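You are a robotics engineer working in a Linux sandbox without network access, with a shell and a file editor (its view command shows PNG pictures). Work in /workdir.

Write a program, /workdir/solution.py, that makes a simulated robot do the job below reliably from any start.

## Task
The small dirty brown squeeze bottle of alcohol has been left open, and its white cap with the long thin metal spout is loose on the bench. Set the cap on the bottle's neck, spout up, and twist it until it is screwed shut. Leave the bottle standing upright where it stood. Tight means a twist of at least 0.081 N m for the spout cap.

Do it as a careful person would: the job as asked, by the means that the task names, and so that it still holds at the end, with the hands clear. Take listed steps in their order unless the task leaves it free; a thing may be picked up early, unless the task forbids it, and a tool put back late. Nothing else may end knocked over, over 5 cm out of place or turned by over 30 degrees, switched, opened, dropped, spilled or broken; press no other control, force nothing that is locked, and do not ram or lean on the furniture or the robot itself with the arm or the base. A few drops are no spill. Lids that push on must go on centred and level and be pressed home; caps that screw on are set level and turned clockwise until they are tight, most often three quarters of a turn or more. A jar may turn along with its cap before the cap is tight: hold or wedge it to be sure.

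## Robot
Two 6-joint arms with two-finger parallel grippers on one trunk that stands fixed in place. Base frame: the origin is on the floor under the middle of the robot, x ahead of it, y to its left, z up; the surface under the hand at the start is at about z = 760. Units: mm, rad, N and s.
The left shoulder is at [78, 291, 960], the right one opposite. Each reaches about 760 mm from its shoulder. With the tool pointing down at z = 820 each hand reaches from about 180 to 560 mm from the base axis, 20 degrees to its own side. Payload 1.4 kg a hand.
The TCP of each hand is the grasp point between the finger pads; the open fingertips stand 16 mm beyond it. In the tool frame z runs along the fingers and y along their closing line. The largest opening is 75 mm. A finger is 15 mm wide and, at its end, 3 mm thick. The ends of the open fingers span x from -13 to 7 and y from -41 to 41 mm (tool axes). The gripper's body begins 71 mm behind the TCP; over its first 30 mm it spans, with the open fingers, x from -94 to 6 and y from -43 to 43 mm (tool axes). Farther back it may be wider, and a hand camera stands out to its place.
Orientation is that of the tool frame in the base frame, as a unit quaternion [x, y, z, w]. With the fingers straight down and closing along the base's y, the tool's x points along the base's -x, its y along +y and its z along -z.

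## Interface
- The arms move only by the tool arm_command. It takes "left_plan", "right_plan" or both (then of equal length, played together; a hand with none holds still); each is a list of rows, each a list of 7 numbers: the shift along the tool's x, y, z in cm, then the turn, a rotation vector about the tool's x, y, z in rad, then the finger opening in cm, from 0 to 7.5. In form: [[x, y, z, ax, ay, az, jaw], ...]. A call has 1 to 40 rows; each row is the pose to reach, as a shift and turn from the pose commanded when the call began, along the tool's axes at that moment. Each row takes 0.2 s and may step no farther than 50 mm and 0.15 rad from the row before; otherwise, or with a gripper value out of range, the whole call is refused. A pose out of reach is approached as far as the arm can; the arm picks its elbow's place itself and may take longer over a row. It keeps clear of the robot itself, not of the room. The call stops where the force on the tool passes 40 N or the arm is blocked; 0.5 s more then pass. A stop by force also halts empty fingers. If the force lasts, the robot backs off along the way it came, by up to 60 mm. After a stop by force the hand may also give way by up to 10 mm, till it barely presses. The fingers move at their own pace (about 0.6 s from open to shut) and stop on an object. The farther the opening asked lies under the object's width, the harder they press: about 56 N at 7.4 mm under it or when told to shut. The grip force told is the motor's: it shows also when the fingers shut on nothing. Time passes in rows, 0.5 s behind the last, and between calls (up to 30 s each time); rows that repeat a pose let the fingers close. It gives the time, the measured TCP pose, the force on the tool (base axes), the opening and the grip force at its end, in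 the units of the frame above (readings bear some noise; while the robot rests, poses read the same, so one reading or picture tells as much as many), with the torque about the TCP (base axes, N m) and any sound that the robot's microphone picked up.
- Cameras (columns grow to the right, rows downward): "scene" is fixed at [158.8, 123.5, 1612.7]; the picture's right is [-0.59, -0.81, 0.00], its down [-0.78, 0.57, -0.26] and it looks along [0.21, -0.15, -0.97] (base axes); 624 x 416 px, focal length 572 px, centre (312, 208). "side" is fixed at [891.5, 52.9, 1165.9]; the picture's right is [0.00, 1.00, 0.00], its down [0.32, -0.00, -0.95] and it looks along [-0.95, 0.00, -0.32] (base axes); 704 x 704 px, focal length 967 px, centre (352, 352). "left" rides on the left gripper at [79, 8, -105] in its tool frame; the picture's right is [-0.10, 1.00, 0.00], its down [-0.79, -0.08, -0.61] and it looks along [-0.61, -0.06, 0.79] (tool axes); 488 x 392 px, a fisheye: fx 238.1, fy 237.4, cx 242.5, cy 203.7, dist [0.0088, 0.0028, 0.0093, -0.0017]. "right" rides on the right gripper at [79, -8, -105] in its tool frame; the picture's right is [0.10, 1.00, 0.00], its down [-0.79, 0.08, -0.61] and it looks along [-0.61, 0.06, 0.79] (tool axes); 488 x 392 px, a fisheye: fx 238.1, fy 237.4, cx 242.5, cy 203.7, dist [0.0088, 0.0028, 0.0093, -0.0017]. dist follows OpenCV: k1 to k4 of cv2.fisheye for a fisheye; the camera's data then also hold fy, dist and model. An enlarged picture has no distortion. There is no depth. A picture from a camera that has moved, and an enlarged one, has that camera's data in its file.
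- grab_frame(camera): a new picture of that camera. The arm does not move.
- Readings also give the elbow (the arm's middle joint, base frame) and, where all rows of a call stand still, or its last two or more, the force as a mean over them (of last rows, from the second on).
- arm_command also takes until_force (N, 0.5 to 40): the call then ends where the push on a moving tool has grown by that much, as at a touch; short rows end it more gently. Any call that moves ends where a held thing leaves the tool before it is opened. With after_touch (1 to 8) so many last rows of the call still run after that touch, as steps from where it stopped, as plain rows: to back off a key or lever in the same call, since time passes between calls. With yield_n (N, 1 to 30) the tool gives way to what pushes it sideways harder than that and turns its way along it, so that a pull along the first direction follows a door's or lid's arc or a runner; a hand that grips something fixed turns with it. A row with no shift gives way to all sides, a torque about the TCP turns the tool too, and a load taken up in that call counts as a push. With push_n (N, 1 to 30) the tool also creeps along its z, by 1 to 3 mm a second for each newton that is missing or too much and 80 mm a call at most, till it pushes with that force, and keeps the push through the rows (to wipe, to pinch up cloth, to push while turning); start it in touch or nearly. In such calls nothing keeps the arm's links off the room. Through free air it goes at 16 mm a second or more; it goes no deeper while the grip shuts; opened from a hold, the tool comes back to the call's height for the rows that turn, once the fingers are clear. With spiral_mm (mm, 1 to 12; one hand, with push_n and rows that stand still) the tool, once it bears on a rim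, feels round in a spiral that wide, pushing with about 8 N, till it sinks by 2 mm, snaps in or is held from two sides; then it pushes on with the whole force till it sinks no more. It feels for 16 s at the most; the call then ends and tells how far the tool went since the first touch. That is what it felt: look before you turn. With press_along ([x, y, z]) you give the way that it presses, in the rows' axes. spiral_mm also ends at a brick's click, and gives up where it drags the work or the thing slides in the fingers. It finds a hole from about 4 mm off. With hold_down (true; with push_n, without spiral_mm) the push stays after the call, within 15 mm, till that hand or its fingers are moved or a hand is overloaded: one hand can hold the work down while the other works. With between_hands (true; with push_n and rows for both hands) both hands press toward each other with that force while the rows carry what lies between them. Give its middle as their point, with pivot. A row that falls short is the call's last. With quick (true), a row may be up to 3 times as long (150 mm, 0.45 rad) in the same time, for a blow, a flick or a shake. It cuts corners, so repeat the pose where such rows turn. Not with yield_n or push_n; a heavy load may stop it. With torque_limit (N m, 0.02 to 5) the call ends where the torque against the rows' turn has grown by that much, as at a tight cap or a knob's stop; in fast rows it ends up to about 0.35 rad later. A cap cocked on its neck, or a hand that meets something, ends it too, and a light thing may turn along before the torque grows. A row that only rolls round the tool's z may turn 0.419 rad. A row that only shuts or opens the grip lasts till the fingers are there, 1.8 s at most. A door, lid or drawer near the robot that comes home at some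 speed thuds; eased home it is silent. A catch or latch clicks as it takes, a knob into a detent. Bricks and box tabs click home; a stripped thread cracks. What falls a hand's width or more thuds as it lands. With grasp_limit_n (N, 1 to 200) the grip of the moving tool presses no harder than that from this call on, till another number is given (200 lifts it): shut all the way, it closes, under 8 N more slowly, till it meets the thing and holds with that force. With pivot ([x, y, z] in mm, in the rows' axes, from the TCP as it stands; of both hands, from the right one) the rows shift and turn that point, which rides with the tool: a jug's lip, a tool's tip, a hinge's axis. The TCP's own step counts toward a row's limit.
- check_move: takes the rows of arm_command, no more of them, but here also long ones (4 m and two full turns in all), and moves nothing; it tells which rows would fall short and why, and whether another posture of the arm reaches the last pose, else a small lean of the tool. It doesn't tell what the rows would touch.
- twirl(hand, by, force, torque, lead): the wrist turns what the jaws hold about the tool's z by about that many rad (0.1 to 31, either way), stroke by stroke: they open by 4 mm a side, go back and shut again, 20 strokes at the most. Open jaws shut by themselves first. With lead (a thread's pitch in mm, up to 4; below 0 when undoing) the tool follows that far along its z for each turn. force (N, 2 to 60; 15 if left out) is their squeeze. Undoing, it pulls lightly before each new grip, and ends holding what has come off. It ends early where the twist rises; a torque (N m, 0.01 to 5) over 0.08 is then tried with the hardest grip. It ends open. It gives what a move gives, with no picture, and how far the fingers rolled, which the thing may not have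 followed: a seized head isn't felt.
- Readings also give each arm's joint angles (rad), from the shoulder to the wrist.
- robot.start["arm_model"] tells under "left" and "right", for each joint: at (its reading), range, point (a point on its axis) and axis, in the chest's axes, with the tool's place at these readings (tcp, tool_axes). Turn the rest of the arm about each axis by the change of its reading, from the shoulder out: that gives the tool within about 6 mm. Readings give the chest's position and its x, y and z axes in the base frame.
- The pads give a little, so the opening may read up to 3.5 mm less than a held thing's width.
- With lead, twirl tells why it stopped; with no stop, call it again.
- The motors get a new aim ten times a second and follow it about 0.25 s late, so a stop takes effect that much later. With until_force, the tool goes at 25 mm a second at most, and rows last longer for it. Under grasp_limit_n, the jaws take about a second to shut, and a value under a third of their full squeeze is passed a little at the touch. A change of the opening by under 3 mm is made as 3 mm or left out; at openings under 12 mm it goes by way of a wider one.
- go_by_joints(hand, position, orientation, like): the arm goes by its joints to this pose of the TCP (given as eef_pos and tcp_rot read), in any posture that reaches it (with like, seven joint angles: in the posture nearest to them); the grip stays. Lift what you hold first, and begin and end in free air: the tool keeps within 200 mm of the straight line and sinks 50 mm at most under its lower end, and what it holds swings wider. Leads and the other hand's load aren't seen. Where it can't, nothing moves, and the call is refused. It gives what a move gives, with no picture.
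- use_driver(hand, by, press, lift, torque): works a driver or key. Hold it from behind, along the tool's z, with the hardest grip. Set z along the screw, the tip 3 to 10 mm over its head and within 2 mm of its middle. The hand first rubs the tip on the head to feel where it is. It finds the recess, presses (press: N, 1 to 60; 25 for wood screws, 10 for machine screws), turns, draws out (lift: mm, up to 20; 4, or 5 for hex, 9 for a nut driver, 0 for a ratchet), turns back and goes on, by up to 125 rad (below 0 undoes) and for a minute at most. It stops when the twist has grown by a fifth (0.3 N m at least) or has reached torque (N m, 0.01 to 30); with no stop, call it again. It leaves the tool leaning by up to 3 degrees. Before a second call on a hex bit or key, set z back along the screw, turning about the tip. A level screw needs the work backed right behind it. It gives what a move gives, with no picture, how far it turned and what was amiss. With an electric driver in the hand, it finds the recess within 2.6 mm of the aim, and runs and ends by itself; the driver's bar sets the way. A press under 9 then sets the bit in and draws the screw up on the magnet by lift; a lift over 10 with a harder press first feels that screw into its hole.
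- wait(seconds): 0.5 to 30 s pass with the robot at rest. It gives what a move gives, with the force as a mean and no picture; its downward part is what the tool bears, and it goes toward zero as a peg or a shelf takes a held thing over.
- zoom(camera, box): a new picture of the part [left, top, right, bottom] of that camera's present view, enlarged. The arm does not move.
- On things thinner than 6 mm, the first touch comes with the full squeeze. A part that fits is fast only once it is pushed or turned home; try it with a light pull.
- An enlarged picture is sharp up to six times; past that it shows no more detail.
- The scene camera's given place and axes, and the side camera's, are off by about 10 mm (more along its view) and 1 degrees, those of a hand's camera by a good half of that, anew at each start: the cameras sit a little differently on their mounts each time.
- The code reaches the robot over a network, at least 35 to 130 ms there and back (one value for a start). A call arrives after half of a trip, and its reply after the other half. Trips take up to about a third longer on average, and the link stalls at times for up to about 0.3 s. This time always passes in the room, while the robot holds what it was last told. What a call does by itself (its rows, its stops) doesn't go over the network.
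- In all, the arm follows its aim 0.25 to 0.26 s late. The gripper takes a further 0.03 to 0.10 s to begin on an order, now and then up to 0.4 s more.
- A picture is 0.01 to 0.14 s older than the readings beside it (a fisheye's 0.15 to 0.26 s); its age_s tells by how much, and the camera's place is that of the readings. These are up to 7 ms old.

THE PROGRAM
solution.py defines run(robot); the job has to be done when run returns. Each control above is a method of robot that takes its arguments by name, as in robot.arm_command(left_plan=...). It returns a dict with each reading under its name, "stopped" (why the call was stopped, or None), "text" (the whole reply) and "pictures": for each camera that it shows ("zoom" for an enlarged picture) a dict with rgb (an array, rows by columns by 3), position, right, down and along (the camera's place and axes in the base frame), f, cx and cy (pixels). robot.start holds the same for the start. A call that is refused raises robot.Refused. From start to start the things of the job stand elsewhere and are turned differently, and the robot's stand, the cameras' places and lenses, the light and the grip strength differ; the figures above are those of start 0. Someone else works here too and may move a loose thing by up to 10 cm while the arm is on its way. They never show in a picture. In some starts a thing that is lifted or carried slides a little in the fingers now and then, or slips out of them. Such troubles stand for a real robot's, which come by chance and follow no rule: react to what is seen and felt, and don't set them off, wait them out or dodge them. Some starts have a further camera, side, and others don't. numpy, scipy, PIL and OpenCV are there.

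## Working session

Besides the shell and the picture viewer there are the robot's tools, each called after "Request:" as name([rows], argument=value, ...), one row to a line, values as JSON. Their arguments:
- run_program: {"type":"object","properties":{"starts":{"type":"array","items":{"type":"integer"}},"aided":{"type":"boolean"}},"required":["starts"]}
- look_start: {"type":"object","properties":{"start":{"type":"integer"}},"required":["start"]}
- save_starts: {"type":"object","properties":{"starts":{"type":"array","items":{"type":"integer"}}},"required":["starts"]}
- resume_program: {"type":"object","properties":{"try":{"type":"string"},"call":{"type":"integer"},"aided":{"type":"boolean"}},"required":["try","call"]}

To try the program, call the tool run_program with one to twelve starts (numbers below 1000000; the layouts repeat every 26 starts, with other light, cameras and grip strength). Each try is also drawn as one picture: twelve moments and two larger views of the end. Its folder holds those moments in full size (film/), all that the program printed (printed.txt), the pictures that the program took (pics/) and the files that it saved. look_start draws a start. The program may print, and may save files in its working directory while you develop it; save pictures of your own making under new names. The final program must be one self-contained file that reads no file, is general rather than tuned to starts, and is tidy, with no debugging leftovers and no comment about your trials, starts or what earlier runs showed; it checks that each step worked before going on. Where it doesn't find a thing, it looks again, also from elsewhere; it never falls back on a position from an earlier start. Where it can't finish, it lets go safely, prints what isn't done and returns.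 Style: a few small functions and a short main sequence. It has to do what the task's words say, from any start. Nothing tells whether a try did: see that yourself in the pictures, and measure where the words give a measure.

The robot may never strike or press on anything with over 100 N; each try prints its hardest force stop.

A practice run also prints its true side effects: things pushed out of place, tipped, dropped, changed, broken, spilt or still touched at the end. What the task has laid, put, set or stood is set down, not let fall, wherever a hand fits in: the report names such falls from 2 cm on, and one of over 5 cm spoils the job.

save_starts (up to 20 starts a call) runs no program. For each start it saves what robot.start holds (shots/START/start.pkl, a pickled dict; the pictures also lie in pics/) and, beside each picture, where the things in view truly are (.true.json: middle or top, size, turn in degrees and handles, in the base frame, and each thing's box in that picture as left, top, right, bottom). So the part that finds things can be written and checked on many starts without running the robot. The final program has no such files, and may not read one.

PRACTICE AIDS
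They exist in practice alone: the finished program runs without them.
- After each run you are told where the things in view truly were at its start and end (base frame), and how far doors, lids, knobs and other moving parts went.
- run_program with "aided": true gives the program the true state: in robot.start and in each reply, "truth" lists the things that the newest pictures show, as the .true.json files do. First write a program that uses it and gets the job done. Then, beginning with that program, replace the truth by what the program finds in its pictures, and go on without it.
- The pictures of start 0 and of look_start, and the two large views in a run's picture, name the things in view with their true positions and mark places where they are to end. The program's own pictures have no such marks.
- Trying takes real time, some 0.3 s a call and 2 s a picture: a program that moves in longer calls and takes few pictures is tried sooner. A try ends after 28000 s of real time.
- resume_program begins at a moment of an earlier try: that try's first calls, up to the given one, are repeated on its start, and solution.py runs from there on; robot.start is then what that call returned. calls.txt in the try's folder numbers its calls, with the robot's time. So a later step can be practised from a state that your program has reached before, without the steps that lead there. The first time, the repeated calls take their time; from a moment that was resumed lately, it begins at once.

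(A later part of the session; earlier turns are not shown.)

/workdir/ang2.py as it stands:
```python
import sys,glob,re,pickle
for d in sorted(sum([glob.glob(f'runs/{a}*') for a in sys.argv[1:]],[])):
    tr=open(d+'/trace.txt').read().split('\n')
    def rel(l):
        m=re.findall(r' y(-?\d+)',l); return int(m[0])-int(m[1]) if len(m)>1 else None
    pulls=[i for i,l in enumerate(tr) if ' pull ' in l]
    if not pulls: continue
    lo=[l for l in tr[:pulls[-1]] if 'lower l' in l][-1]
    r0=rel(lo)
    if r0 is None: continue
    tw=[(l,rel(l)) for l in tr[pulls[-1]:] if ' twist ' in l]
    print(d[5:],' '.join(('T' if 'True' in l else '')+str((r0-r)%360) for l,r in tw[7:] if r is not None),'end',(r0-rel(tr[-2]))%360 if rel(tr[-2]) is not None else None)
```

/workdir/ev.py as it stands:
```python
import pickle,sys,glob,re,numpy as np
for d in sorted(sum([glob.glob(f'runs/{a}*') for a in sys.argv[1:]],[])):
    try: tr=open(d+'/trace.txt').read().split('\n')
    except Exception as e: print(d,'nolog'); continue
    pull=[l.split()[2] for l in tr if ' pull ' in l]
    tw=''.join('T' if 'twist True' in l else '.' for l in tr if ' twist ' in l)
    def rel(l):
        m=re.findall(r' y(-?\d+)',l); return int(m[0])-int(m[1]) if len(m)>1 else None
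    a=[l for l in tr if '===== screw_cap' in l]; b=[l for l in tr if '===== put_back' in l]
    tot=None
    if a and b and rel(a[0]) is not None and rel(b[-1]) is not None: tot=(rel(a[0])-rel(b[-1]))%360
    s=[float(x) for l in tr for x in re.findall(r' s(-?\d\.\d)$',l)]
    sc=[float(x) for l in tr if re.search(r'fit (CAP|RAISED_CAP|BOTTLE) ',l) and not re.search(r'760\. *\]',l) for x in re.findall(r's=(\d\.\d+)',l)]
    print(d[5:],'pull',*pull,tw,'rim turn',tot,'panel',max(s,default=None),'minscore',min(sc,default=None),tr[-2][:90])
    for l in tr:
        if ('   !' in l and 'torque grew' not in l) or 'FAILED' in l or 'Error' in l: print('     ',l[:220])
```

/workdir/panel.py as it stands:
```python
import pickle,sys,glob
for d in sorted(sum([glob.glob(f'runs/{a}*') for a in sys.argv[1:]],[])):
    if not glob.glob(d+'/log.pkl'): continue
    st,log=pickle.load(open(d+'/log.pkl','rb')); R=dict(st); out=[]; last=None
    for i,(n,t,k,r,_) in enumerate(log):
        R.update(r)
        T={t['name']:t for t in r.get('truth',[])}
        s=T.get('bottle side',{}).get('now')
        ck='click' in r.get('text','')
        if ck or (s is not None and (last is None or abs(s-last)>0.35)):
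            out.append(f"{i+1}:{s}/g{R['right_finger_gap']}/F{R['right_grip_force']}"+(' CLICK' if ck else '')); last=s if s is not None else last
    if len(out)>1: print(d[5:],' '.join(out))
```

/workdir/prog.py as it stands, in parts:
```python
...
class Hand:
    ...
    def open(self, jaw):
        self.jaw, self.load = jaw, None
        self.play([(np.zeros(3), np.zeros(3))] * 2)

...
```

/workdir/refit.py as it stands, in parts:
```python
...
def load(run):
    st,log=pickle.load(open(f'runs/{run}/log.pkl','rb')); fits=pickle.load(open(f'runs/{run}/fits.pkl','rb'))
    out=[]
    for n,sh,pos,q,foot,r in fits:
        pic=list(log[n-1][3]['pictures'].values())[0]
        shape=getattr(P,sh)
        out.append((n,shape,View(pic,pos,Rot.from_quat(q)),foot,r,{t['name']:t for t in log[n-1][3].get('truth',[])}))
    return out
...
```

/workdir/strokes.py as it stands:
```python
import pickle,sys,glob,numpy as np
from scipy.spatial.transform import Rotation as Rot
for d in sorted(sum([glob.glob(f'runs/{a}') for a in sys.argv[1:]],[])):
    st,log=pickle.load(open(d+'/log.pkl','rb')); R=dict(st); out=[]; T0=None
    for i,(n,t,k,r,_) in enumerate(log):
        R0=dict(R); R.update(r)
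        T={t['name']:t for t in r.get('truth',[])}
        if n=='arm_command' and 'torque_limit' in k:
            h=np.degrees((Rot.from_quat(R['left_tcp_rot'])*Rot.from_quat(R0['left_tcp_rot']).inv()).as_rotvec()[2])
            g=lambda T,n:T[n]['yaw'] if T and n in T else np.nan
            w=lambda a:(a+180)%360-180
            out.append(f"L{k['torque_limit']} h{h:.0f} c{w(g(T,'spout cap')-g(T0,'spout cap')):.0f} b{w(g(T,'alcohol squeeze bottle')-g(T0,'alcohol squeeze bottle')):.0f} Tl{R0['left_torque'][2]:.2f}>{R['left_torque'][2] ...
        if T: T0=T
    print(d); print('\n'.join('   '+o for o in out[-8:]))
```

Request:
run_program(starts=[9,35,63,4,29,61,38,46], aided=true)

```text
start 9: the program ran to its end; ended at 340 s after 251 calls; force stops 0; side effects: none; picture: runs/032_start9/film.png
truly, at the start (base frame, mm): alcohol squeeze bottle middle [445.0, -101.0, 802.0], turned 179.0 degrees; bottle side middle [431.0, -101.0, 797.0], slid to -0.0 (shut 0.0, open 5.0); spout cap middle [360.0, -40.0, 782.0], turned 90.0 degrees; three-wing screwdriver middle [547.0, 72.0, 822.0], turned 90.0 degrees; flat screwdriver middle [547.0, 48.0, 822.0], turned 90.0 degrees; star screwdriver middle [547.0, 24.0, 822.0], turned 90.0 degrees; screwdriver rack middle [545.0, 35.0, 794.0], turned 90.0 degrees; bottle cap middle [610.0, 165.0, 872.0], turned 30.0 degrees; customer phone middle [582.0, -158.0, 764.0], turned 88.0 degrees; customer phone middle [585.0, -245.0, 764.0], turned 92.0 degrees; replacement battery middle [585.0, -70.0, 762.0], turned 93.0 degrees; alcohol refill bottle middle [610.0, 165.0, 817.0], turned 30.0 degrees; bit case lid middle [582.0, -365.0, 780.0], turned to -0.0 degrees (shut 0.0, open 110.0);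 bottle cap middle [640.0, 245.0, 892.0], turned 30.0 degrees; bit case middle [580.0, -365.0, 769.0], turned 90.0 degrees; parts tray middle [640.0, 55.0, 767.0], turned 90.0 degrees
truly, at the end (base frame, mm): alcohol squeeze bottle middle [447.0, -101.0, 802.0], turned 165.0 degrees; spout cap middle [447.0, -101.0, 867.0], turned 162.0 degrees; bottle side middle [433.0, -98.0, 797.0], slid to -0.0 (shut 0.0, open 5.0); soldering iron middle [555.0, 333.0, 798.0], turned 90.0 degrees; iron rest middle [555.0, 360.0, 781.0], turned 90.0 degrees; bit case lid middle [582.0, -365.0, 780.0], turned to -0.0 degrees (shut 0.0, open 110.0); bit case middle [580.0, -365.0, 769.0], turned 90.0 degrees; solder reel middle [560.0, -470.0, 774.0], turned 110.0 degrees; customer phone middle [585.0, -245.0, 764.0], turned 92.0 degrees; bottle cap middle [640.0, 245.0, 892.0], turned 30.0 degrees; bottle cap middle [610.0, 165.0, 872.0], turned 30.0 degrees; three-wing screwdriver middle [547.0, 72.0, 822.0], turned 90.0 degrees; customer phone middle [582.0, -158.0, 764.0], turned 88.0 degrees; distilled water bottle middle [640.0, 245.0, 827.0], turned 30.0 degrees; alcohol refill bottle middle [610.0, 165.0, 817.0], turned 30.0 degrees; flat screwdriver middle [547.0, 48.0, 822.0], turned 90.0 degrees
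truly, parts that move: bottle side slides from 0 (shut) to 5 (open) mm: -0 at the start, -0 to 2.4 on the way, -0 at the end; bit case lid turns from 0 (shut) to 110 (open) degrees: -0 at the start, -0 to -0 on the way, -0 at the end; soldering dial turns from 0 (shut) to 180 (open) degrees: 0 at the start, 0 to 0 on the way, 0 at the end
Done: the cap is screwed tight and the bottle stands where it stood.

start 35: the program ran to its end; ended at 352 s after 247 calls; force stops 0; side effects: none; picture: runs/032_start35/film.png
truly, at the start (base frame, mm): alcohol squeeze bottle middle [445.0, -101.0, 802.0], turned 179.0 degrees; bottle side middle [431.0, -101.0, 797.0], slid to -0.0 (shut 0.0, open 5.0); spout cap middle [360.0, -40.0, 782.0], turned 90.0 degrees; three-wing screwdriver middle [547.0, 72.0, 822.0], turned 90.0 degrees; flat screwdriver middle [547.0, 48.0, 822.0], turned 90.0 degrees; star screwdriver middle [547.0, 24.0, 822.0], turned 90.0 degrees; screwdriver rack middle [545.0, 35.0, 794.0], turned 90.0 degrees; bottle cap middle [610.0, 165.0, 872.0], turned 30.0 degrees; customer phone middle [582.0, -158.0, 764.0], turned 88.0 degrees; customer phone middle [585.0, -245.0, 764.0], turned 92.0 degrees; replacement battery middle [585.0, -70.0, 762.0], turned 93.0 degrees; alcohol refill bottle middle [610.0, 165.0, 817.0], turned 30.0 degrees; bit case lid middle [582.0, -365.0, 780.0], turned to -0.0 degrees (shut 0.0, open 110.0); bottle cap middle [640.0, 245.0, 892.0], turned 30.0 degrees; bit case middle [580.0, -365.0, 769.0], turned 90.0 degrees; parts tray middle [640.0, 55.0, 767.0], turned 90.0 degrees
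truly, at the end (base frame, mm): alcohol squeeze bottle middle [445.0, -101.0, 802.0], turned 166.0 degrees; spout cap middle [445.0, -101.0, 867.0], turned 160.0 degrees; soldering iron middle [555.0, 333.0, 798.0], turned 90.0 degrees; bottle side middle [431.0, -98.0, 797.0], slid to -0.0 (shut 0.0, open 5.0); iron rest middle [555.0, 360.0, 781.0], turned 90.0 degrees; bit case lid middle [582.0, -365.0, 780.0], turned to -0.0 degrees (shut 0.0, open 110.0); solder reel middle [560.0, -470.0, 774.0], turned 110.0 degrees; bit case middle [580.0, -365.0, 769.0], turned 90.0 degrees; bottle cap middle [640.0, 245.0, 892.0], turned 30.0 degrees; bottle cap middle [610.0, 165.0, 872.0], turned 30.0 degrees; customer phone middle [585.0, -245.0, 764.0], turned 92.0 degrees; three-wing screwdriver middle [547.0, 72.0, 822.0], turned 90.0 degrees; alcohol refill bottle middle [610.0, 165.0, 817.0], turned 30.0 degrees; distilled water bottle middle [640.0, 245.0, 827.0], turned 30.0 degrees; flat screwdriver middle [547.0, 48.0, 822.0], turned 90.0 degrees; customer phone middle [582.0, -158.0, 764.0], turned 88.0 degrees
truly, parts that move: bottle side slides from 0 (shut) to 5 (open) mm: -0 at the start, -0 to 2.4 on the way, -0 at the end; bit case lid turns from 0 (shut) to 110 (open) degrees: -0 at the start, -0 to -0 on the way, -0 at the end; soldering dial turns from 0 (shut) to 180 (open) degrees: 0 at the start, 0 to 0 on the way, 0 at the end
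Done: the cap is screwed tight and the bottle stands where it stood.

start 63: the program ran to its end; ended at 350 s after 247 calls; force stops 0; side effects: none; picture: runs/032_start63/film.png
truly, at the start (base frame, mm): alcohol squeeze bottle middle [441.0, -57.0, 802.0], turned 178.0 degrees; bottle side middle [427.0, -56.0, 797.0], slid to -0.0 (shut 0.0, open 5.0); spout cap middle [410.0, 60.0, 782.0], turned 90.0 degrees; star screwdriver middle [597.0, 124.0, 822.0], turned 90.0 degrees; flat screwdriver middle [597.0, 148.0, 822.0], turned 90.0 degrees; three-wing screwdriver middle [597.0, 172.0, 822.0], turned 90.0 degrees; screwdriver rack middle [595.0, 135.0, 794.0], turned 90.0 degrees; customer phone middle [635.0, -145.0, 764.0], turned 92.0 degrees; bit case lid middle [632.0, -265.0, 780.0], turned to -0.0 degrees (shut 0.0, open 110.0); customer phone middle [632.0, -58.0, 764.0], turned 88.0 degrees; bit case middle [630.0, -265.0, 769.0], turned 90.0 degrees; solder reel middle [610.0, -370.0, 774.0], turned 110.0 degrees; replacement battery middle [635.0, 30.0, 762.0], turned 93.0 degrees
truly, at the end (base frame, mm): alcohol squeeze bottle middle [441.0, -55.0, 802.0], turned 135.0 degrees; spout cap middle [441.0, -55.0, 867.0], turned 125.0 degrees; three-wing screwdriver middle [597.0, 172.0, 822.0], turned 90.0 degrees; flat screwdriver middle [597.0, 148.0, 822.0], turned 90.0 degrees; solder reel middle [610.0, -370.0, 774.0], turned 110.0 degrees; bottle cap middle [660.0, 265.0, 872.0], turned 30.0 degrees; star screwdriver middle [597.0, 124.0, 822.0], turned 90.0 degrees; bit case lid middle [632.0, -265.0, 780.0], turned to -0.0 degrees (shut 0.0, open 110.0); screwdriver rack middle [595.0, 135.0, 794.0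], turned 90.0 degrees; bit case middle [630.0, -265.0, 769.0], turned 90.0 degrees; bottle cap middle [690.0, 345.0, 892.0], turned 30.0 degrees; alcohol refill bottle middle [660.0, 265.0, 817.0], turned 30.0 degrees
truly, parts that move: bottle side slides from 0 (shut) to 5 (open) mm: -0 at the start, -0 to 2 on the way, 1.6 at the end; bit case lid turns from 0 (shut) to 110 (open) degrees: -0 at the start, -0 to -0 on the way, -0 at the end
Done: the cap is screwed tight and the bottle stands where it stood.

start 4: the program ran to its end; ended at 386 s after 274 calls; force stops 0; side effects: none; picture: runs/032_start4/film.png
truly, at the start (base frame, mm): alcohol squeeze bottle middle [519.0, -34.0, 802.0], turned 1.0 degrees; spout cap middle [410.0, 10.0, 782.0], turned 90.0 degrees; bottle side middle [533.0, -34.0, 797.0], slid to -0.0 (shut 0.0, open 5.0); three-wing screwdriver middle [597.0, 122.0, 822.0], turned 90.0 degrees; flat screwdriver middle [597.0, 98.0, 822.0], turned 90.0 degrees; star screwdriver middle [597.0, 74.0, 822.0], turned 90.0 degrees; screwdriver rack middle [595.0, 85.0, 794.0], turned 90.0 degrees; bottle cap middle [660.0, 215.0, 872.0], turned 30.0 degrees; customer phone middle [632.0, -108.0, 764.0], turned 88.0 degrees; alcohol refill bottle middle [660.0, 215.0, 817.0], turned 30.0 degrees; customer phone middle [635.0, -195.0, 764.0], turned 92.0 degrees; replacement battery middle [635.0, -20.0, 762.0], turned 93.0 degrees; bit case lid middle [631.0, -315.0, 780.0], turned to -0.0 degrees (shut 0.0, open 110.0)
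truly, at the end (base frame, mm): alcohol squeeze bottle middle [518.0, -35.0, 802.0], turned -9.0 degrees; soldering iron middle [605.0, 383.0, 798.0], turned 90.0 degrees; solder reel middle [610.0, -420.0, 774.0], turned 110.0 degrees; bit case lid middle [631.0, -315.0, 780.0], turned to -0.0 degrees (shut 0.0, open 110.0); iron rest middle [605.0, 410.0, 781.0], turned 90.0 degrees; spout cap middle [518.0, -35.0, 867.0], turned 164.0 degrees; bit case middle [630.0, -315.0, 769.0], turned 90.0 degrees; three-wing screwdriver middle [597.0, 122.0, 822.0], turned 90.0 degrees; bottle cap middle [660.0, 215.0, 872.0], turned 30.0 degrees; flat screwdriver middle [597.0, 98.0, 822.0], turned 90.0 degrees
truly, parts that move: bottle side slides from 0 (shut) to 5 (open) mm: -0 at the start, -0 to 3 on the way, -0 at the end; bit case lid turns from 0 (shut) to 110 (open) degrees: -0 at the start, -0 to -0 on the way, -0 at the end
Done: the cap is screwed tight and the bottle stands where it stood.

start 29: the program ran to its end; ended at 503 s after 362 calls; force stops 0; side effects: none; picture: runs/032_start29/film.png
truly, at the start (base frame, mm): alcohol squeeze bottle middle [464.0, -64.0, 802.0], turned -161.0 degrees; spout cap middle [410.0, -40.0, 782.0], turned 90.0 degrees; bottle side middle [450.0, -69.0, 797.0], slid to -0.0 (shut 0.0, open 5.0); three-wing screwdriver middle [597.0, 72.0, 822.0], turned 90.0 degrees; flat screwdriver middle [597.0, 48.0, 822.0], turned 90.0 degrees; star screwdriver middle [597.0, 24.0, 822.0], turned 90.0 degrees; screwdriver rack middle [595.0, 35.0, 794.0], turned 90.0 degrees; bottle cap middle [660.0, 165.0, 872.0], turned 30.0 degrees; alcohol refill bottle middle [660.0, 165.0, 817.0],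 turned 30.0 degrees; customer phone middle [632.0, -158.0, 764.0], turned 88.0 degrees
truly, at the end (base frame, mm): alcohol squeeze bottle middle [461.0, -66.0, 802.0], turned 108.0 degrees; spout cap middle [461.0, -66.0, 867.0], turned 84.0 degrees; bottle side middle [457.0, -53.0, 797.0], slid to -0.0 (shut 0.0, open 5.0); soldering iron middle [605.0, 333.0, 798.0], turned 90.0 degrees; iron rest middle [605.0, 360.0, 781.0], turned 90.0 degrees; bit case lid middle [631.0, -365.0, 780.0], turned to -0.0 degrees (shut 0.0, open 110.0); bit case middle [630.0, -365.0, 769.0], turned 90.0 degrees; customer phone middle [635.0, -245.0, 764.0], turned 92.0 degrees; solder reel middle [610.0, -470.0, 774.0], turned 110.0 degrees; customer phone middle [632.0, -158.0, 764.0], turned 88.0 degrees
truly, parts that move: bottle side slides from 0 (shut) to 5 (open) mm: -0 at the start, -0 to 2.1 on the way, -0 at the end; bit case lid turns from 0 (shut) to 110 (open) degrees: -0 at the start, -0 to -0 on the way, -0 at the end
Trouble: the right hand has lost its hold.
Done: the cap is screwed tight and the bottle stands where it stood.

start 61: the program ran to its end; ended at 335 s after 248 calls; force stops 0; side effects: none; picture: runs/032_start61/film.png
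truly, at the start (base frame, mm): alcohol squeeze bottle middle [445.0, -101.0, 802.0], turned 179.0 degrees; bottle side middle [431.0, -101.0, 797.0], slid to -0.0 (shut 0.0, open 5.0); spout cap middle [360.0, -40.0, 782.0], turned 90.0 degrees; three-wing screwdriver middle [547.0, 72.0, 822.0], turned 90.0 degrees; flat screwdriver middle [547.0, 48.0, 822.0], turned 90.0 degrees; star screwdriver middle [547.0, 24.0, 822.0], turned 90.0 degrees; customer phone middle [585.0, -245.0, 764.0], turned 92.0 degrees; bit case lid middle [581.0, -365.0, 780.0], turned to -0.0 degrees (shut 0.0, open 110.0); customer phone middle [582.0, -158.0, 764.0], turned 88.0 degrees; screwdriver rack middle [545.0, 35.0, 794.0], turned 90.0 degrees; bit case middle [580.0, -365.0, 769.0], turned 90.0 degrees; bottle cap middle [610.0, 165.0, 872.0], turned 30.0 degrees; replacement battery middle [585.0, -70.0, 762.0], turned 93.0 degrees; jar lid middle [675.0, -340.0, 832.0], turned 100.0 degrees; solder reel middle [560.0, -470.0, 774.0], turned 110.0 degrees; alcohol refill bottle middle [610.0, 165.0, 817.0], turned 30.0 degrees
truly, at the end (base frame, mm): alcohol squeeze bottle middle [446.0, -107.0, 802.0], turned 158.0 degrees; spout cap middle [446.0, -107.0, 867.0], turned 153.0 degrees; soldering iron middle [555.0, 333.0, 798.0], turned 90.0 degrees; bottle side middle [432.0, -102.0, 797.0], slid to -0.0 (shut 0.0, open 5.0); iron rest middle [555.0, 360.0, 781.0], turned 90.0 degrees; bit case lid middle [581.0, -365.0, 780.0], turned to -0.0 degrees (shut 0.0, open 110.0); bit case middle [580.0, -365.0, 769.0], turned 90.0 degrees; solder reel middle [560.0, -470.0, 774.0], turned 110.0 degrees; bottle cap middle [640.0, 245.0, 892.0], turned 30.0 degrees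; bottle cap middle [610.0, 165.0, 872.0], turned 30.0 degrees; three-wing screwdriver middle [547.0, 72.0, 822.0], turned 90.0 degrees; customer phone middle [585.0, -245.0, 764.0], turned 92.0 degrees; alcohol refill bottle middle [610.0, 165.0, 817.0], turned 30.0 degrees; distilled water bottle middle [640.0, 245.0, 827.0], turned 30.0 degrees; flat screwdriver middle [547.0, 48.0, 822.0], turned 90.0 degrees; customer phone middle [582.0, -158.0, 764.0], turned 88.0 degrees
truly, parts that move: bottle side slides from 0 (shut) to 5 (open) mm: -0 at the start, -0 to 2.4 on the way, -0 at the end; bit case lid turns from 0 (shut) to 110 (open) degrees: -0 at the start, -0 to -0 on the way, -0 at the end
Done: the cap is screwed tight and the bottle stands where it stood.

start 38: the program ran to its end; ended at 302 s after 229 calls; force stops 0; side effects: none; picture: runs/032_start38/film.png
truly, at the start (base frame, mm): alcohol squeeze bottle middle [418.0, 23.0, 802.0], turned -131.0 degrees; spout cap middle [360.0, 60.0, 782.0], turned 90.0 degrees; bottle side middle [409.0, 12.0, 797.0], slid to -0.0 (shut 0.0, open 5.0); three-wing screwdriver middle [547.0, 172.0, 822.0], turned 90.0 degrees; flat screwdriver middle [547.0, 148.0, 822.0], turned 90.0 degrees; star screwdriver middle [547.0, 124.0, 822.0], turned 90.0 degrees; screwdriver rack middle [545.0, 135.0, 794.0], turned 90.0 degrees; bottle cap middle [610.0, 265.0, 872.0], turned 30.0 degrees; alcohol refill bottle middle [610.0, 265.0, 817.0], turned 30.0 degrees; replacement battery middle [585.0, 30.0, 762.0], turned 93.0 degrees; bottle cap middle [640.0, 345.0, 892.0], turned 30.0 degrees; customer phone middle [582.0, -58.0, 764.0], turned 88.0 degrees; parts tray middle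 [640.0, 155.0, 767.0], turned 90.0 degrees; customer phone middle [585.0, -145.0, 764.0], turned 92.0 degrees; distilled water bottle middle [640.0, 345.0, 827.0], turned 30.0 degrees; bit case lid middle [581.0, -265.0, 780.0], turned to -0.0 degrees (shut 0.0, open 110.0)
truly, at the end (base frame, mm): alcohol squeeze bottle middle [422.0, 25.0, 802.0], turned -141.0 degrees; three-wing screwdriver middle [547.0, 172.0, 822.0], turned 90.0 degrees; soldering iron middle [555.0, 433.0, 798.0], turned 90.0 degrees; bottle cap middle [610.0, 265.0, 872.0], turned 30.0 degrees; flat screwdriver middle [547.0, 148.0, 822.0], turned 90.0 degrees; spout cap middle [422.0, 25.0, 867.0], turned 168.0 degrees; solder reel middle [560.0, -370.0, 774.0], turned 110.0 degrees; iron rest middle [555.0, 460.0, 781.0], turned 90.0 degrees; star screwdriver middle [547.0, 124.0, 822.0], turned 90.0 degrees; bottle cap middle [640.0, 345.0, 892.0], turned 30.0 degrees; alcohol refill bottle middle [610.0, 265.0, 817.0], turned 30.0 degrees; bit case lid middle [581.0, -265.0, 780.0], turned to -0.0 degrees (shut 0.0, open 110.0); screwdriver rack middle [545.0, 135.0, 794.0], turned 90.0 degrees; bottle side middle [411.0, 16.0, 797.0], slid to -0.0 (shut 0.0, open 5.0); bit case middle [580.0, -265.0, 769.0], turned 90.0 degrees; distilled water bottle middle [640.0, 345.0, 827.0], turned 30.0 degrees
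truly, parts that move: bottle side slides from 0 (shut) to 5 (open) mm: -0 at the start, -0 to 2 on the way, -0 at the end; bit case lid turns from 0 (shut) to 110 (open) degrees: -0 at the start, -0 to -0 on the way, -0 at the end
Done: the cap is screwed tight and the bottle stands where it stood.

start 46: the program ran to its end; ended at 345 s after 250 calls; force stops 0; side effects: none; picture: runs/032_start46/film.png
truly, at the start (base frame, mm): alcohol squeeze bottle middle [436.0, -95.0, 802.0], turned 96.0 degrees; spout cap middle [410.0, 60.0, 782.0], turned 90.0 degrees; bottle side middle [434.0, -81.0, 797.0], slid to -0.0 (shut 0.0, open 5.0); star screwdriver middle [597.0, 124.0, 822.0], turned 90.0 degrees; flat screwdriver middle [597.0, 148.0, 822.0], turned 90.0 degrees; three-wing screwdriver middle [597.0, 172.0, 822.0], turned 90.0 degrees; screwdriver rack middle [595.0, 135.0, 794.0], turned 90.0 degrees; replacement battery middle [635.0, 30.0, 762.0], turned 93.0 degrees
truly, at the end (base frame, mm): alcohol squeeze bottle middle [434.0, -94.0, 802.0], turned 86.0 degrees; spout cap middle [434.0, -94.0, 867.0], turned 165.0 degrees; bottle side middle [435.0, -79.0, 797.0], slid to -0.0 (shut 0.0, open 5.0); three-wing screwdriver middle [597.0, 172.0, 822.0], turned 90.0 degrees; flat screwdriver middle [597.0, 148.0, 822.0], turned 90.0 degrees; solder reel middle [610.0, -370.0, 774.0], turned 110.0 degrees; star screwdriver middle [597.0, 124.0, 822.0], turned 90.0 degrees; soldering iron middle [605.0, 433.0, 798.0], turned 90.0 degrees; bottle cap middle [660.0, 265.0, 872.0], turned 30.0 degrees; screwdriver rack middle [595.0, 135.0, 794.0], turned 90.0 degrees; bit case lid middle [631.0, -265.0, 780.0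], turned to -0.0 degrees (shut 0.0, open 110.0); iron rest middle [605.0, 460.0, 781.0], turned 90.0 degrees; bit case middle [630.0, -265.0, 769.0], turned 90.0 degrees; alcohol refill bottle middle [660.0, 265.0, 817.0], turned 30.0 degrees
truly, parts that move: bottle side slides from 0 (shut) to 5 (open) mm: -0 at the start, -0 to -0 on the way, -0 at the end; bit case lid turns from 0 (shut) to 110 (open) degrees: -0 at the start, -0 to -0 on the way, -0 at the end
Done: the cap is screwed tight and the bottle stands where it stood.
```

```bash
cd /workdir && python3 ev.py 032 | cut -c1-200 | awk '/^032/{n=0} n++<6'; python3 ang2.py 032; python3 panel.py 032 | cut -c1-330; python3 strokes.py 032_start9 032_start63 032_start4 032_start61 032_start29; python3 sd.py 032 | cut -d'|' -f1- | awk '{print $1,$2,$0}' | sed -E 's/^(\S+ \S+) .*jump \[[^]]*\]/\1/' | tr '\n' ';' | fold -w 220
```

```text
032_start29 pull 2.6 .........TT.....TTTT rim turn 240 panel 2.1 minscore 0.46 [362] end | cap 461,-66,844 y84 t0 bot 461,-66,760 y108 t0 s-0.0 real 544
      [217]    ! ['stopped in row 14 (right hand): the held thing left the tool; the commanded pose is now the measured one'] | cap 403,110,849 y116 t2 bot 402,108,765 y139 t2 s-0.0
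      [222] FAILED the right hand has lost its hold | cap 399,113,844 y107 t0 bot 398,113,760 y131 t0 s-0.0
      [228]    ! ['right hand out of reach, approached as far as the arm can: row 2 (row 2: joint 4 at its end (1 is at the shoulder); short by 8.0 m'] | cap 398,113,844 y107 t0 bot 398,113,760 y131 t
      [229]    ! ['right hand out of reach, approached as far as the arm can: row 14 (row 14: joint 4 at its end (1 is at the shoulder); short by 10.'] | cap 398,113,844 y107 t0 bot 398,113,760 y131 t
      [361]    ! ['right hand out of reach, approached as far as the arm can: row 11 (row 11: joint 4 at its end (1 is at the shoulder); short by 9.0'] | cap 461,-66,844 y84 t0 bot 461,-66,760 y108 t0
032_start35 pull 2.3 ........TT.TT rim turn 240 panel 2.3 minscore 0.49 [247] end | cap 445,-101,844 y160 t0 bot 445,-101,760 y166 t0 s-0.0 real 397
032_start38 pull 2.1 .........TTTT rim turn 240 panel 2.0 minscore 0.5 [229] end | cap 422,25,844 y168 t0 bot 422,25,760 y-141 t0 s-0.0 real 350
      [216]    ! ['stopped in row 6 (right hand): the held thing left the tool; the commanded pose is now the measured one'] | cap 408,43,849 y175 t2 bot 408,40,764 y-134 t2 s1.5
032_start4 pull 2.5 .........TT.T..T. rim turn 242 panel 3.0 minscore 0.5 [274] end | cap 518,-35,844 y164 t0 bot 518,-35,760 y-9 t0 real 444
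      [79]    ! ['stopped in row 3 (right hand): the held thing left the tool; the commanded pose is now the measured one'] | cap 399,169,775 y110 t1 bot 403,74,760 y16 t0 s2.8
      [109]    ! ['heard: click'] | cap 404,74,848 y98 t1 bot 404,75,760 y15 t1 s2.8
032_start46 pull 2.0 .T........TTTT rim turn 240 panel -0.0 minscore 0.51 [250] end | cap 434,-94,844 y165 t0 bot 434,-94,760 y86 t0 s-0.0 real 386
032_start61 pull 2.8 ........TT.TT rim turn 241 panel 2.4 minscore 0.49 [248] end | cap 446,-107,844 y153 t0 bot 446,-107,760 y158 t0 s-0.0 real 387
032_start63 pull 2.1 .........TT..TT rim turn 242 panel 2.0 minscore 0.47 [247] end | cap 441,-55,844 y125 t0 bot 441,-55,760 y135 t0 real 386
032_start9 pull 2.1 .........TT.TT rim turn 240 panel 2.4 minscore 0.42 [251] end | cap 447,-101,844 y162 t0 bot 447,-101,760 y165 t0 s-0.0 real 398
032_start29 261 T261 T265 266 265 272 271 270 T271 T271 T271 T271 end 271
032_start35 T263 T264 271 T271 T271 end 270
032_start38 255 T262 T265 T270 T271 end 270
032_start4 256 T260 T270 271 T270 271 271 T270 271 end 270
032_start46 233 260 T262 T265 T271 T271 end 270
032_start61 T258 T262 269 T270 T271 end 270
032_start63 260 T264 T264 266 272 T272 T271 end 271
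032_start9 259 T261 T263 271 T271 T271 end 270
032_start29 1:-0.0/g75.0/F0.0 55:2.1/g32.5/F7.7 73:-0.0/g74.7/F0.1 81:1.4/g33.1/F7.2 206:1.0/g33.4/F8.6 211:-0.0/g33.2/F7.7
032_start35 1:-0.0/g75.1/F0.0 55:2.3/g32.2/F8.5 73:-0.0/g75.1/F0.1 80:2.3/g32.2/F8.0 194:1.8/g32.9/F10.8 217:-0.0/g74.7/F0.0 223:1.5/g33.3/F7.9 244:-0.0/g74.7/F0.0
032_start38 1:-0.0/g74.9/F0.1 52:1.7/g33.1/F11.6 71:-0.0/g74.9/F0.0 76:1.7/g33.1/F7.8 207:-0.0/g74.9/F0.1 214:2.0/g32.7/F9.3 216:1.5/g33.1/F7.3 226:-0.0/g74.5/F0.1
032_start4 1:-0.0/g74.9/F0.1 51:2.1/g32.5/F7.5 55:1.5/g32.9/F9.9 73:-0.0/g74.5/F0.0 79:2.8/g31.8/F9.1 109:2.8/g31.8/F8.4 CLICK 191:2.4/g32.2/F11.1 239:-0.0/g74.5/F0.1 245:2.0/g32.5/F9.4 248:0.8/g33.9/F6.3 261:1.4/g33.2/F7.0 270:-0.0/g74.9/F0.1
032_start61 1:-0.0/g74.9/F0.0 55:2.4/g32.2/F7.8 59:1.6/g32.9/F12.7 78:-0.0/g74.9/F0.0 84:2.3/g32.2/F8.4 193:1.4/g32.9/F12.7 214:-0.0/g74.9/F0.1 220:1.5/g33.2/F13.5 245:-0.0/g74.9/F0.0
032_start63 1:-0.0/g74.9/F0.0 54:2.0/g32.7/F8.3 68:-0.0/g74.6/F0.1 73:1.6/g33.0/F7.5
032_start9 1:-0.0/g75.0/F0.1 49:2.4/g32.2/F7.9 52:1.6/g32.8/F11.6 72:-0.0/g75.0/F0.1 81:2.2/g32.5/F8.1 199:1.8/g32.8/F10.3 218:-0.0/g75.0/F0.0 226:1.6/g33.3/F7.5 248:-0.0/g75.0/F0.2
runs/032_start29
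   L0.2 h-16 c-16 b-16 Tl-0.01>0.21 Tr0.03>-0.13 g18.2>18.2/37.9 r33.1/7.5 
   L0.2 h-16 c-16 b-10 Tl-0.04>0.20 Tr-0.01>-0.16 g18.4>18.4/37.6 r33.4/9.0 
   L0.2 h-16 c-14 b-14 Tl0.00>0.17 Tr-0.03>-0.13 g18.2>18.2/36.9 r33.2/7.7 
   L0.2 h-17 c-16 b-17 Tl-0.06>0.00 Tr-0.03>0.02 g18.4>18.4/37.6 r31.9/0.8 in row 14 (right hand): the held thi
   L0.1 h-2 c0 b0 Tl-0.03>0.00 Tr0.06>0.07 g18.2>18.1/36.8 r34.0/15.2 in row 3 (left hand): the torque gre
   L0.1 h-1 c0 b0 Tl-0.01>-0.06 Tr0.00>0.10 g18.1>18.1/38.0 r34.0/14.6 in row 3 (left hand): the torque gre
   L0.2 h-11 c-1 b-1 Tl-0.04>0.09 Tr0.01>-0.03 g18.1>17.7/35.3 r34.0/14.4 in row 11 (left hand): the torque gr
   L0.2 h-9 c-1 b0 Tl-0.10>0.11 Tr0.02>-0.02 g18.2>17.9/34.2 r34.0/15.2 in row 10 (left hand): the torque gr
runs/032_start4
   L0.1 h-6 c-6 b-1 Tl-0.05>0.04 Tr0.01>0.02 g18.2>18.2/38.3 r31.8/8.7 in row 4 (left hand): the torque gre
   L0.1 h-15 c-15 b-5 Tl0.01>0.00 Tr-0.02>0.07 g18.5>18.2/36.3 r31.8/9.3 in row 10 (left hand): the torque gr
   L0.2 h-16 c-7 b-6 Tl-0.01>0.25 Tr0.05>-0.22 g18.9>18.5/35.3 r32.2/11.1 
   L0.2 h-15 c-2 b-2 Tl-0.06>0.08 Tr0.05>-0.06 g18.5>17.8/32.6 r32.2/12.0 in row 14 (left hand): the torque gr
   L0.2 h-17 c-1 b-1 Tl0.00>0.18 Tr-0.01>-0.18 g18.5>17.8/37.9 r32.2/11.5 
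   L0.2 h-16 c-2 b-1 Tl-0.01>0.26 Tr-0.03>-0.19 g18.5>17.8/34.3 r32.2/12.0 
   L0.2 h-16 c-2 b-2 Tl-0.01>0.07 Tr0.01>-0.12 g19.2>17.8/43.1 r32.2/11.8 in row 14 (left hand): the torque gr
   L0.2 h-17 c-1 b0 Tl0.04>0.18 Tr0.00>-0.20 g18.5>17.8/34.3 r32.2/12.6 
runs/032_start61
   L0.1 h-30 c-30 b-1 Tl0.00>0.10 Tr-0.04>0.02 g18.5>18.5/35.6 r32.2/7.9 
   L0.1 h-30 c-30 b0 Tl0.00>0.05 Tr-0.03>0.03 g18.5>18.2/34.5 r32.2/8.3 
   L0.1 h-29 c-29 b-1 Tl0.00>0.12 Tr-0.02>0.00 g18.2>18.2/35.6 r32.2/8.7 
   L0.1 h-17 c-16 b-1 Tl-0.05>0.01 Tr0.00>0.00 g17.8>17.8/37.1 r32.2/8.0 in row 9 (left hand): the torque gre
   L0.1 h-7 c-6 b-2 Tl0.04>0.05 Tr-0.04>-0.04 g18.2>18.2/35.6 r32.2/7.9 in row 5 (left hand): the torque gre
   L0.2 h-17 c-14 b-7 Tl0.02>0.23 Tr-0.02>-0.11 g18.2>18.2/35.2 r32.5/9.1 
   L0.2 h-16 c-12 b-11 Tl0.01>0.06 Tr-0.03>-0.07 g18.5>18.5/37.3 r32.9/12.7 in row 14 (left hand): the torque gr
   L0.2 h-16 c-2 b-1 Tl-0.04>0.08 Tr0.02>-0.09 g18.5>17.8/32.2 r32.9/13.1 in row 14 (left hand): the torque gr
runs/032_start63
   L0.1 h-30 c-29 b-1 Tl-0.01>0.06 Tr-0.07>0.02 g18.2>18.2/41.5 r33.0/7.4 
   L0.1 h-29 c-28 b-1 Tl-0.04>0.18 Tr-0.02>-0.12 g17.8>17.8/41.6 r33.0/7.9 
   L0.1 h-8 c-8 b-3 Tl0.02>-0.04 Tr-0.08>0.07 g18.2>18.2/38.5 r33.0/7.6 in row 6 (left hand): the torque gre
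   L0.1 h-6 c-2 b-2 Tl-0.01>0.01 Tr0.03>0.01 g18.5>17.8/43.0 r33.0/7.8 in row 4 (left hand): the torque gre
   L0.2 h-17 c-15 b-13 Tl0.02>0.19 Tr-0.01>-0.12 g18.5>18.5/41.5 r33.3/9.1 
   L0.2 h-17 c-13 b-7 Tl-0.01>0.25 Tr-0.07>-0.23 g18.5>18.2/41.3 r33.7/10.5 
   L0.2 h-3 c-4 b-3 Tl-0.03>0.08 Tr-0.04>-0.05 g18.2>18.2/38.8 r33.7/10.1 in row 5 (left hand): the torque gre
   L0.2 h-15 c-15 b-15 Tl-0.02>0.07 Tr-0.12>-0.04 g18.2>18.2/39.2 r33.7/11.7 in row 14 (left hand): the torque gr
runs/032_start9
   L0.1 h-30 c-30 b0 Tl-0.02>0.10 Tr-0.05>0.01 g17.9>17.9/37.6 r32.5/8.8 
   L0.1 h-30 c-30 b0 Tl0.05>0.09 Tr-0.05>-0.01 g18.2>18.2/36.1 r32.5/8.9 
   L0.1 h-29 c-29 b-1 Tl0.00>0.16 Tr-0.03>-0.09 g18.8>18.8/37.4 r32.2/7.9 
   L0.1 h-4 c-3 b-1 Tl-0.02>0.02 Tr-0.04>-0.02 g18.2>18.2/35.8 r32.2/8.2 in row 3 (left hand): the torque gre
   L0.1 h-2 c-2 b0 Tl-0.03>-0.15 Tr-0.01>0.10 g18.2>18.2/36.2 r32.5/8.8 in row 3 (left hand): the torque gre
   L0.2 h-17 c-16 b-9 Tl-0.03>0.20 Tr-0.01>-0.16 g18.2>18.2/35.9 r32.5/8.4 
   L0.2 h-8 c-4 b-4 Tl-0.02>0.07 Tr-0.06>0.00 g17.9>17.9/36.1 r32.8/9.7 in row 8 (left hand): the torque gre
   L0.2 h-8 c-1 b-1 Tl-0.03>0.03 Tr-0.02>0.02 g18.2>17.9/36.0 r32.8/10.9 in row 8 (left hand): the torque gre
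start29 71 | 409,83,774 t3 y-143 | 406,80,760 t3 y-143 | 408,84,760 t0 y-146;start29 270 | 409,82,768 t1 y128 | 408,80,760 t1 y128 | 409,80,760 t0 y128;start29 329 | 408,82,760 t2 y126 | 409,83,760 t3 y126 | 409,85,760 t
0 y126;start29 357 | 462,-65,771 t2 y108 | 463,-64,760 t3 y108 | 461,-66,760 t0 y108;start35 71 | 394,56,769 t0 y-161 | 389,63,760 t1 y-161 | 391,64,760 t0 y-160;start35 215 | 394,76,768 t1 y179 | 394,76,760 t1 y179 | 39
6,76,760 t0 y-177;start35 242 | 439,-95,771 t0 y161 | 442,-100,760 t1 y161 | 445,-101,760 t0 y166;start38 69 | 388,54,772 t1 y-124 | 383,58,760 t2 y-123 | 386,61,760 t0 y-128;start38 205 | 390,69,762 t1 y-125 | 390,68,76
0 t1 y-125 | 392,72,760 t0 y-129;start38 224 | 417,26,760 t2 y-136 | 421,24,760 t1 y-136 | 422,25,760 t0 y-141;start4 71 | 408,72,760 t1 y13 | 405,75,759 t5 y13 | 401,73,760 t0 y17;start4 237 | 408,84,765 t2 y-2 | 410,85
,760 t2 y-2 | 407,85,760 t0 y1;start4 268 | 520,-30,763 t1 y-12 | 520,-32,760 t4 y-11 | 518,-35,760 t0 y-9;start46 70 | 421,57,760 t0 y105 | 416,57,760 t3 y105 | 415,55,760 t0 y105;start46 219 | 423,66,766 t2 y100 | 424,
66,760 t2 y100 | 424,65,760 t0 y100;start46 245 | 434,-88,761 t0 y87 | 436,-92,759 t4 y86 | 434,-94,760 t0 y86;start61 76 | 388,58,760 t3 y-163 | 385,60,759 t4 y-163 | 388,59,760 t0 y-162;start61 212 | 392,74,765 t1 y174
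 | 393,75,760 t1 y174 | 395,75,760 t0 y177;start61 243 | 447,-102,766 t1 y154 | 446,-106,760 t4 y154 | 446,-107,760 t0 y158;start63 66 | 416,52,769 t0 y-171 | 415,55,760 t1 y-171 | 417,56,760 t0 y-169;start63 214 | 421,6
7,762 t1 y148 | 421,67,760 t1 y149 | 421,68,760 t0 y149;start63 242 | 441,-53,770 t1 y135 | 443,-56,760 t2 y135 | 441,-55,760 t0 y135;start9 70 | 391,55,760 t0 y-168 | 387,56,760 t3 y-167 | 388,56,760 t0 y-166;start9 216
 | 391,67,766 t1 y178 | 392,67,760 t1 y178 | 396,65,760 t0 y-176;start9 246 | 445,-97,772 t0 y161 | 445,-99,760 t1 y161 | 447,-101,760 t0 y165;
```

```bash
cd /workdir && cat > wander.py <<'E'
import pickle,sys,glob,numpy as np
from scipy.spatial.transform import Rotation as Rot
for d in sorted(sum([glob.glob(f'runs/{a}*') for a in sys.argv[1:]],[])):
    st,log=pickle.load(open(d+'/log.pkl','rb')); R=dict(st); out=[]; ref=None
    for i,(n,t,k,r,_) in enumerate(log):
        R.update(r)
        T={t['name']:t for t in r.get('truth',[])}
        b=T.get('alcohol squeeze bottle')
        if n!='arm_command' or not b: continue
        z=Rot.from_quat(R['right_tcp_rot']).apply([0,0,1]); z[2]=0; z/=np.linalg.norm(z)
        rel=(np.array(b['centre'])-R['right_eef_pos'])@z
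        if 'right_plan' in k and 'grasp_limit_n' in k and k['right_plan'][0][6]>3 and (ref is None or opened): ref=rel; out.append('|'); opened=False
        if 'right_plan' in k and k['right_plan'][0][6]>4: opened=True
        if 'torque_limit' in k: out.append(('s' if k['torque_limit']>0.15 else '')+('T' if 'torque' in (r['stopped'] or '') else '')+f'{rel-ref:.0f}')
    print(d[5:],' '.join(out))
E
python3 wander.py 032 031 028
```

```text
028_start14 | | 0 0 1 -0 0 1 1 T1 T1 s3 sT4 sT4
028_start19 | | 1 1 1 2 2 2 2 2 T1 T1 s1 sT1 sT1
028_start29 | | 0 0 0 1 1 1 1 0 T-1 T-0 s3 s3 s5 s9 s10 s9 s8
028_start33 | | 0 -0 0 -0 1 0 1 0 T-0 T-0 s-1 sT-0 sT-1
028_start35 | | -0 1 -0 1 1 1 1 1 1 1 T2 T2 s2 s2 s2 s3 s2 s3 s3
028_start36 | | 1 0 0 0 -0 -0 1 0 T-0 -1 T0 T1 s1 s2 s1 s2 s2 s3 s2
028_start38 | | 1 1 1 1 1 1 1 1 T1 T1 s3 s5 s8 s9 s9 s9 s14
028_start39 | | 1 2 2 2 2 2 3 2 T2 T1 sT2 s2 s2 s2 sT1 s2 s2
028_start40 | | 1 2 2 2 2 3 3 T3 T3 s4 sT5 s5 s4 s5 s5 s4
028_start41 
028_start42 | | -0 -1 -1 0 0 -1 -0 -0 T-0 T-0 s1 sT0 s-0 s1 s-0 s-0 s-1
028_start9 | | -1 -0 -0 -1 -0 -1 -0 T0 4 T3 T3 s3 s3 s3 s3 sT3 s3 sT3
031_start14 | | -1 0 0 0 1 -0 1 T1 T1 s2 s3 sT3 sT3 |
031_start29 | | T-0 0 0 1 1 1 1 1 T1 3 T4 T4 s6 s8 s8 s8 | | | |
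031_start33 | | 1 1 0 0 1 1 1 T0 T-1 s-0 sT-1 sT-1 |
031_start35 | | -0 -0 -0 0 1 0 0 T1 1 1 T0 s2 s1 s2 s2 |
031_start36 | | -1 -0 0 -1 -1 -0 -0 -0 T-2 T1 s1 s0 s1 s1 |
031_start38 | | -0 0 0 0 0 0 1 1 T2 T1 s4 s4 s4 s6 |
031_start4 | | -0 -0 -0 0 1 1 0 1 T2 T4 s4 s4 s4 s4 | | | |
031_start41 | | -1 -1 0 0 -0 0 0 T-0 T-0 s1 s2 s3 s2 |
031_start44 | | 1 1 2 2 2 2 2 2 T3 T2 s3 sT4 sT4 |
031_start49 | | 1 0 0 1 1 1 1 1 T1 T1 sT1 sT2 |
031_start63 | | -1 0 0 1 1 1 1 0 T1 T2 s3 s3 s3 s3 |
031_start9 | | 0 1 0 1 1 2 2 1 1 1 1 1 2 2 2 1 1 2 1 T4 | | T1 T2 s3 s3 s3 s3 |
032_start29 | | -0 0 1 1 1 2 1 2 T2 T2 s4 s7 s8 s12 s18 | | T-1 T-1 sT-1 sT-1 |
032_start35 | | 0 1 0 1 -0 -0 1 T1 T1 s3 sT4 sT4 |
032_start38 | | 0 0 -0 -0 0 1 1 1 T0 T0 sT0 sT0 |
032_start4 | | 0 0 -0 -0 -0 1 1 1 T1 T1 s2 sT2 s2 s2 sT2 s2 |
032_start46 | | T1 1 2 1 2 1 1 1 1 T1 T1 sT1 sT1 |
032_start61 | | 0 0 1 1 1 1 1 T2 T2 s3 sT5 sT5 |
032_start63 | | -0 -0 0 -0 -0 -0 0 -0 T2 T-0 s2 s2 sT3 sT5 |
032_start9 | | 0 1 1 1 0 1 1 1 T1 T1 s3 sT4 sT4 |
```

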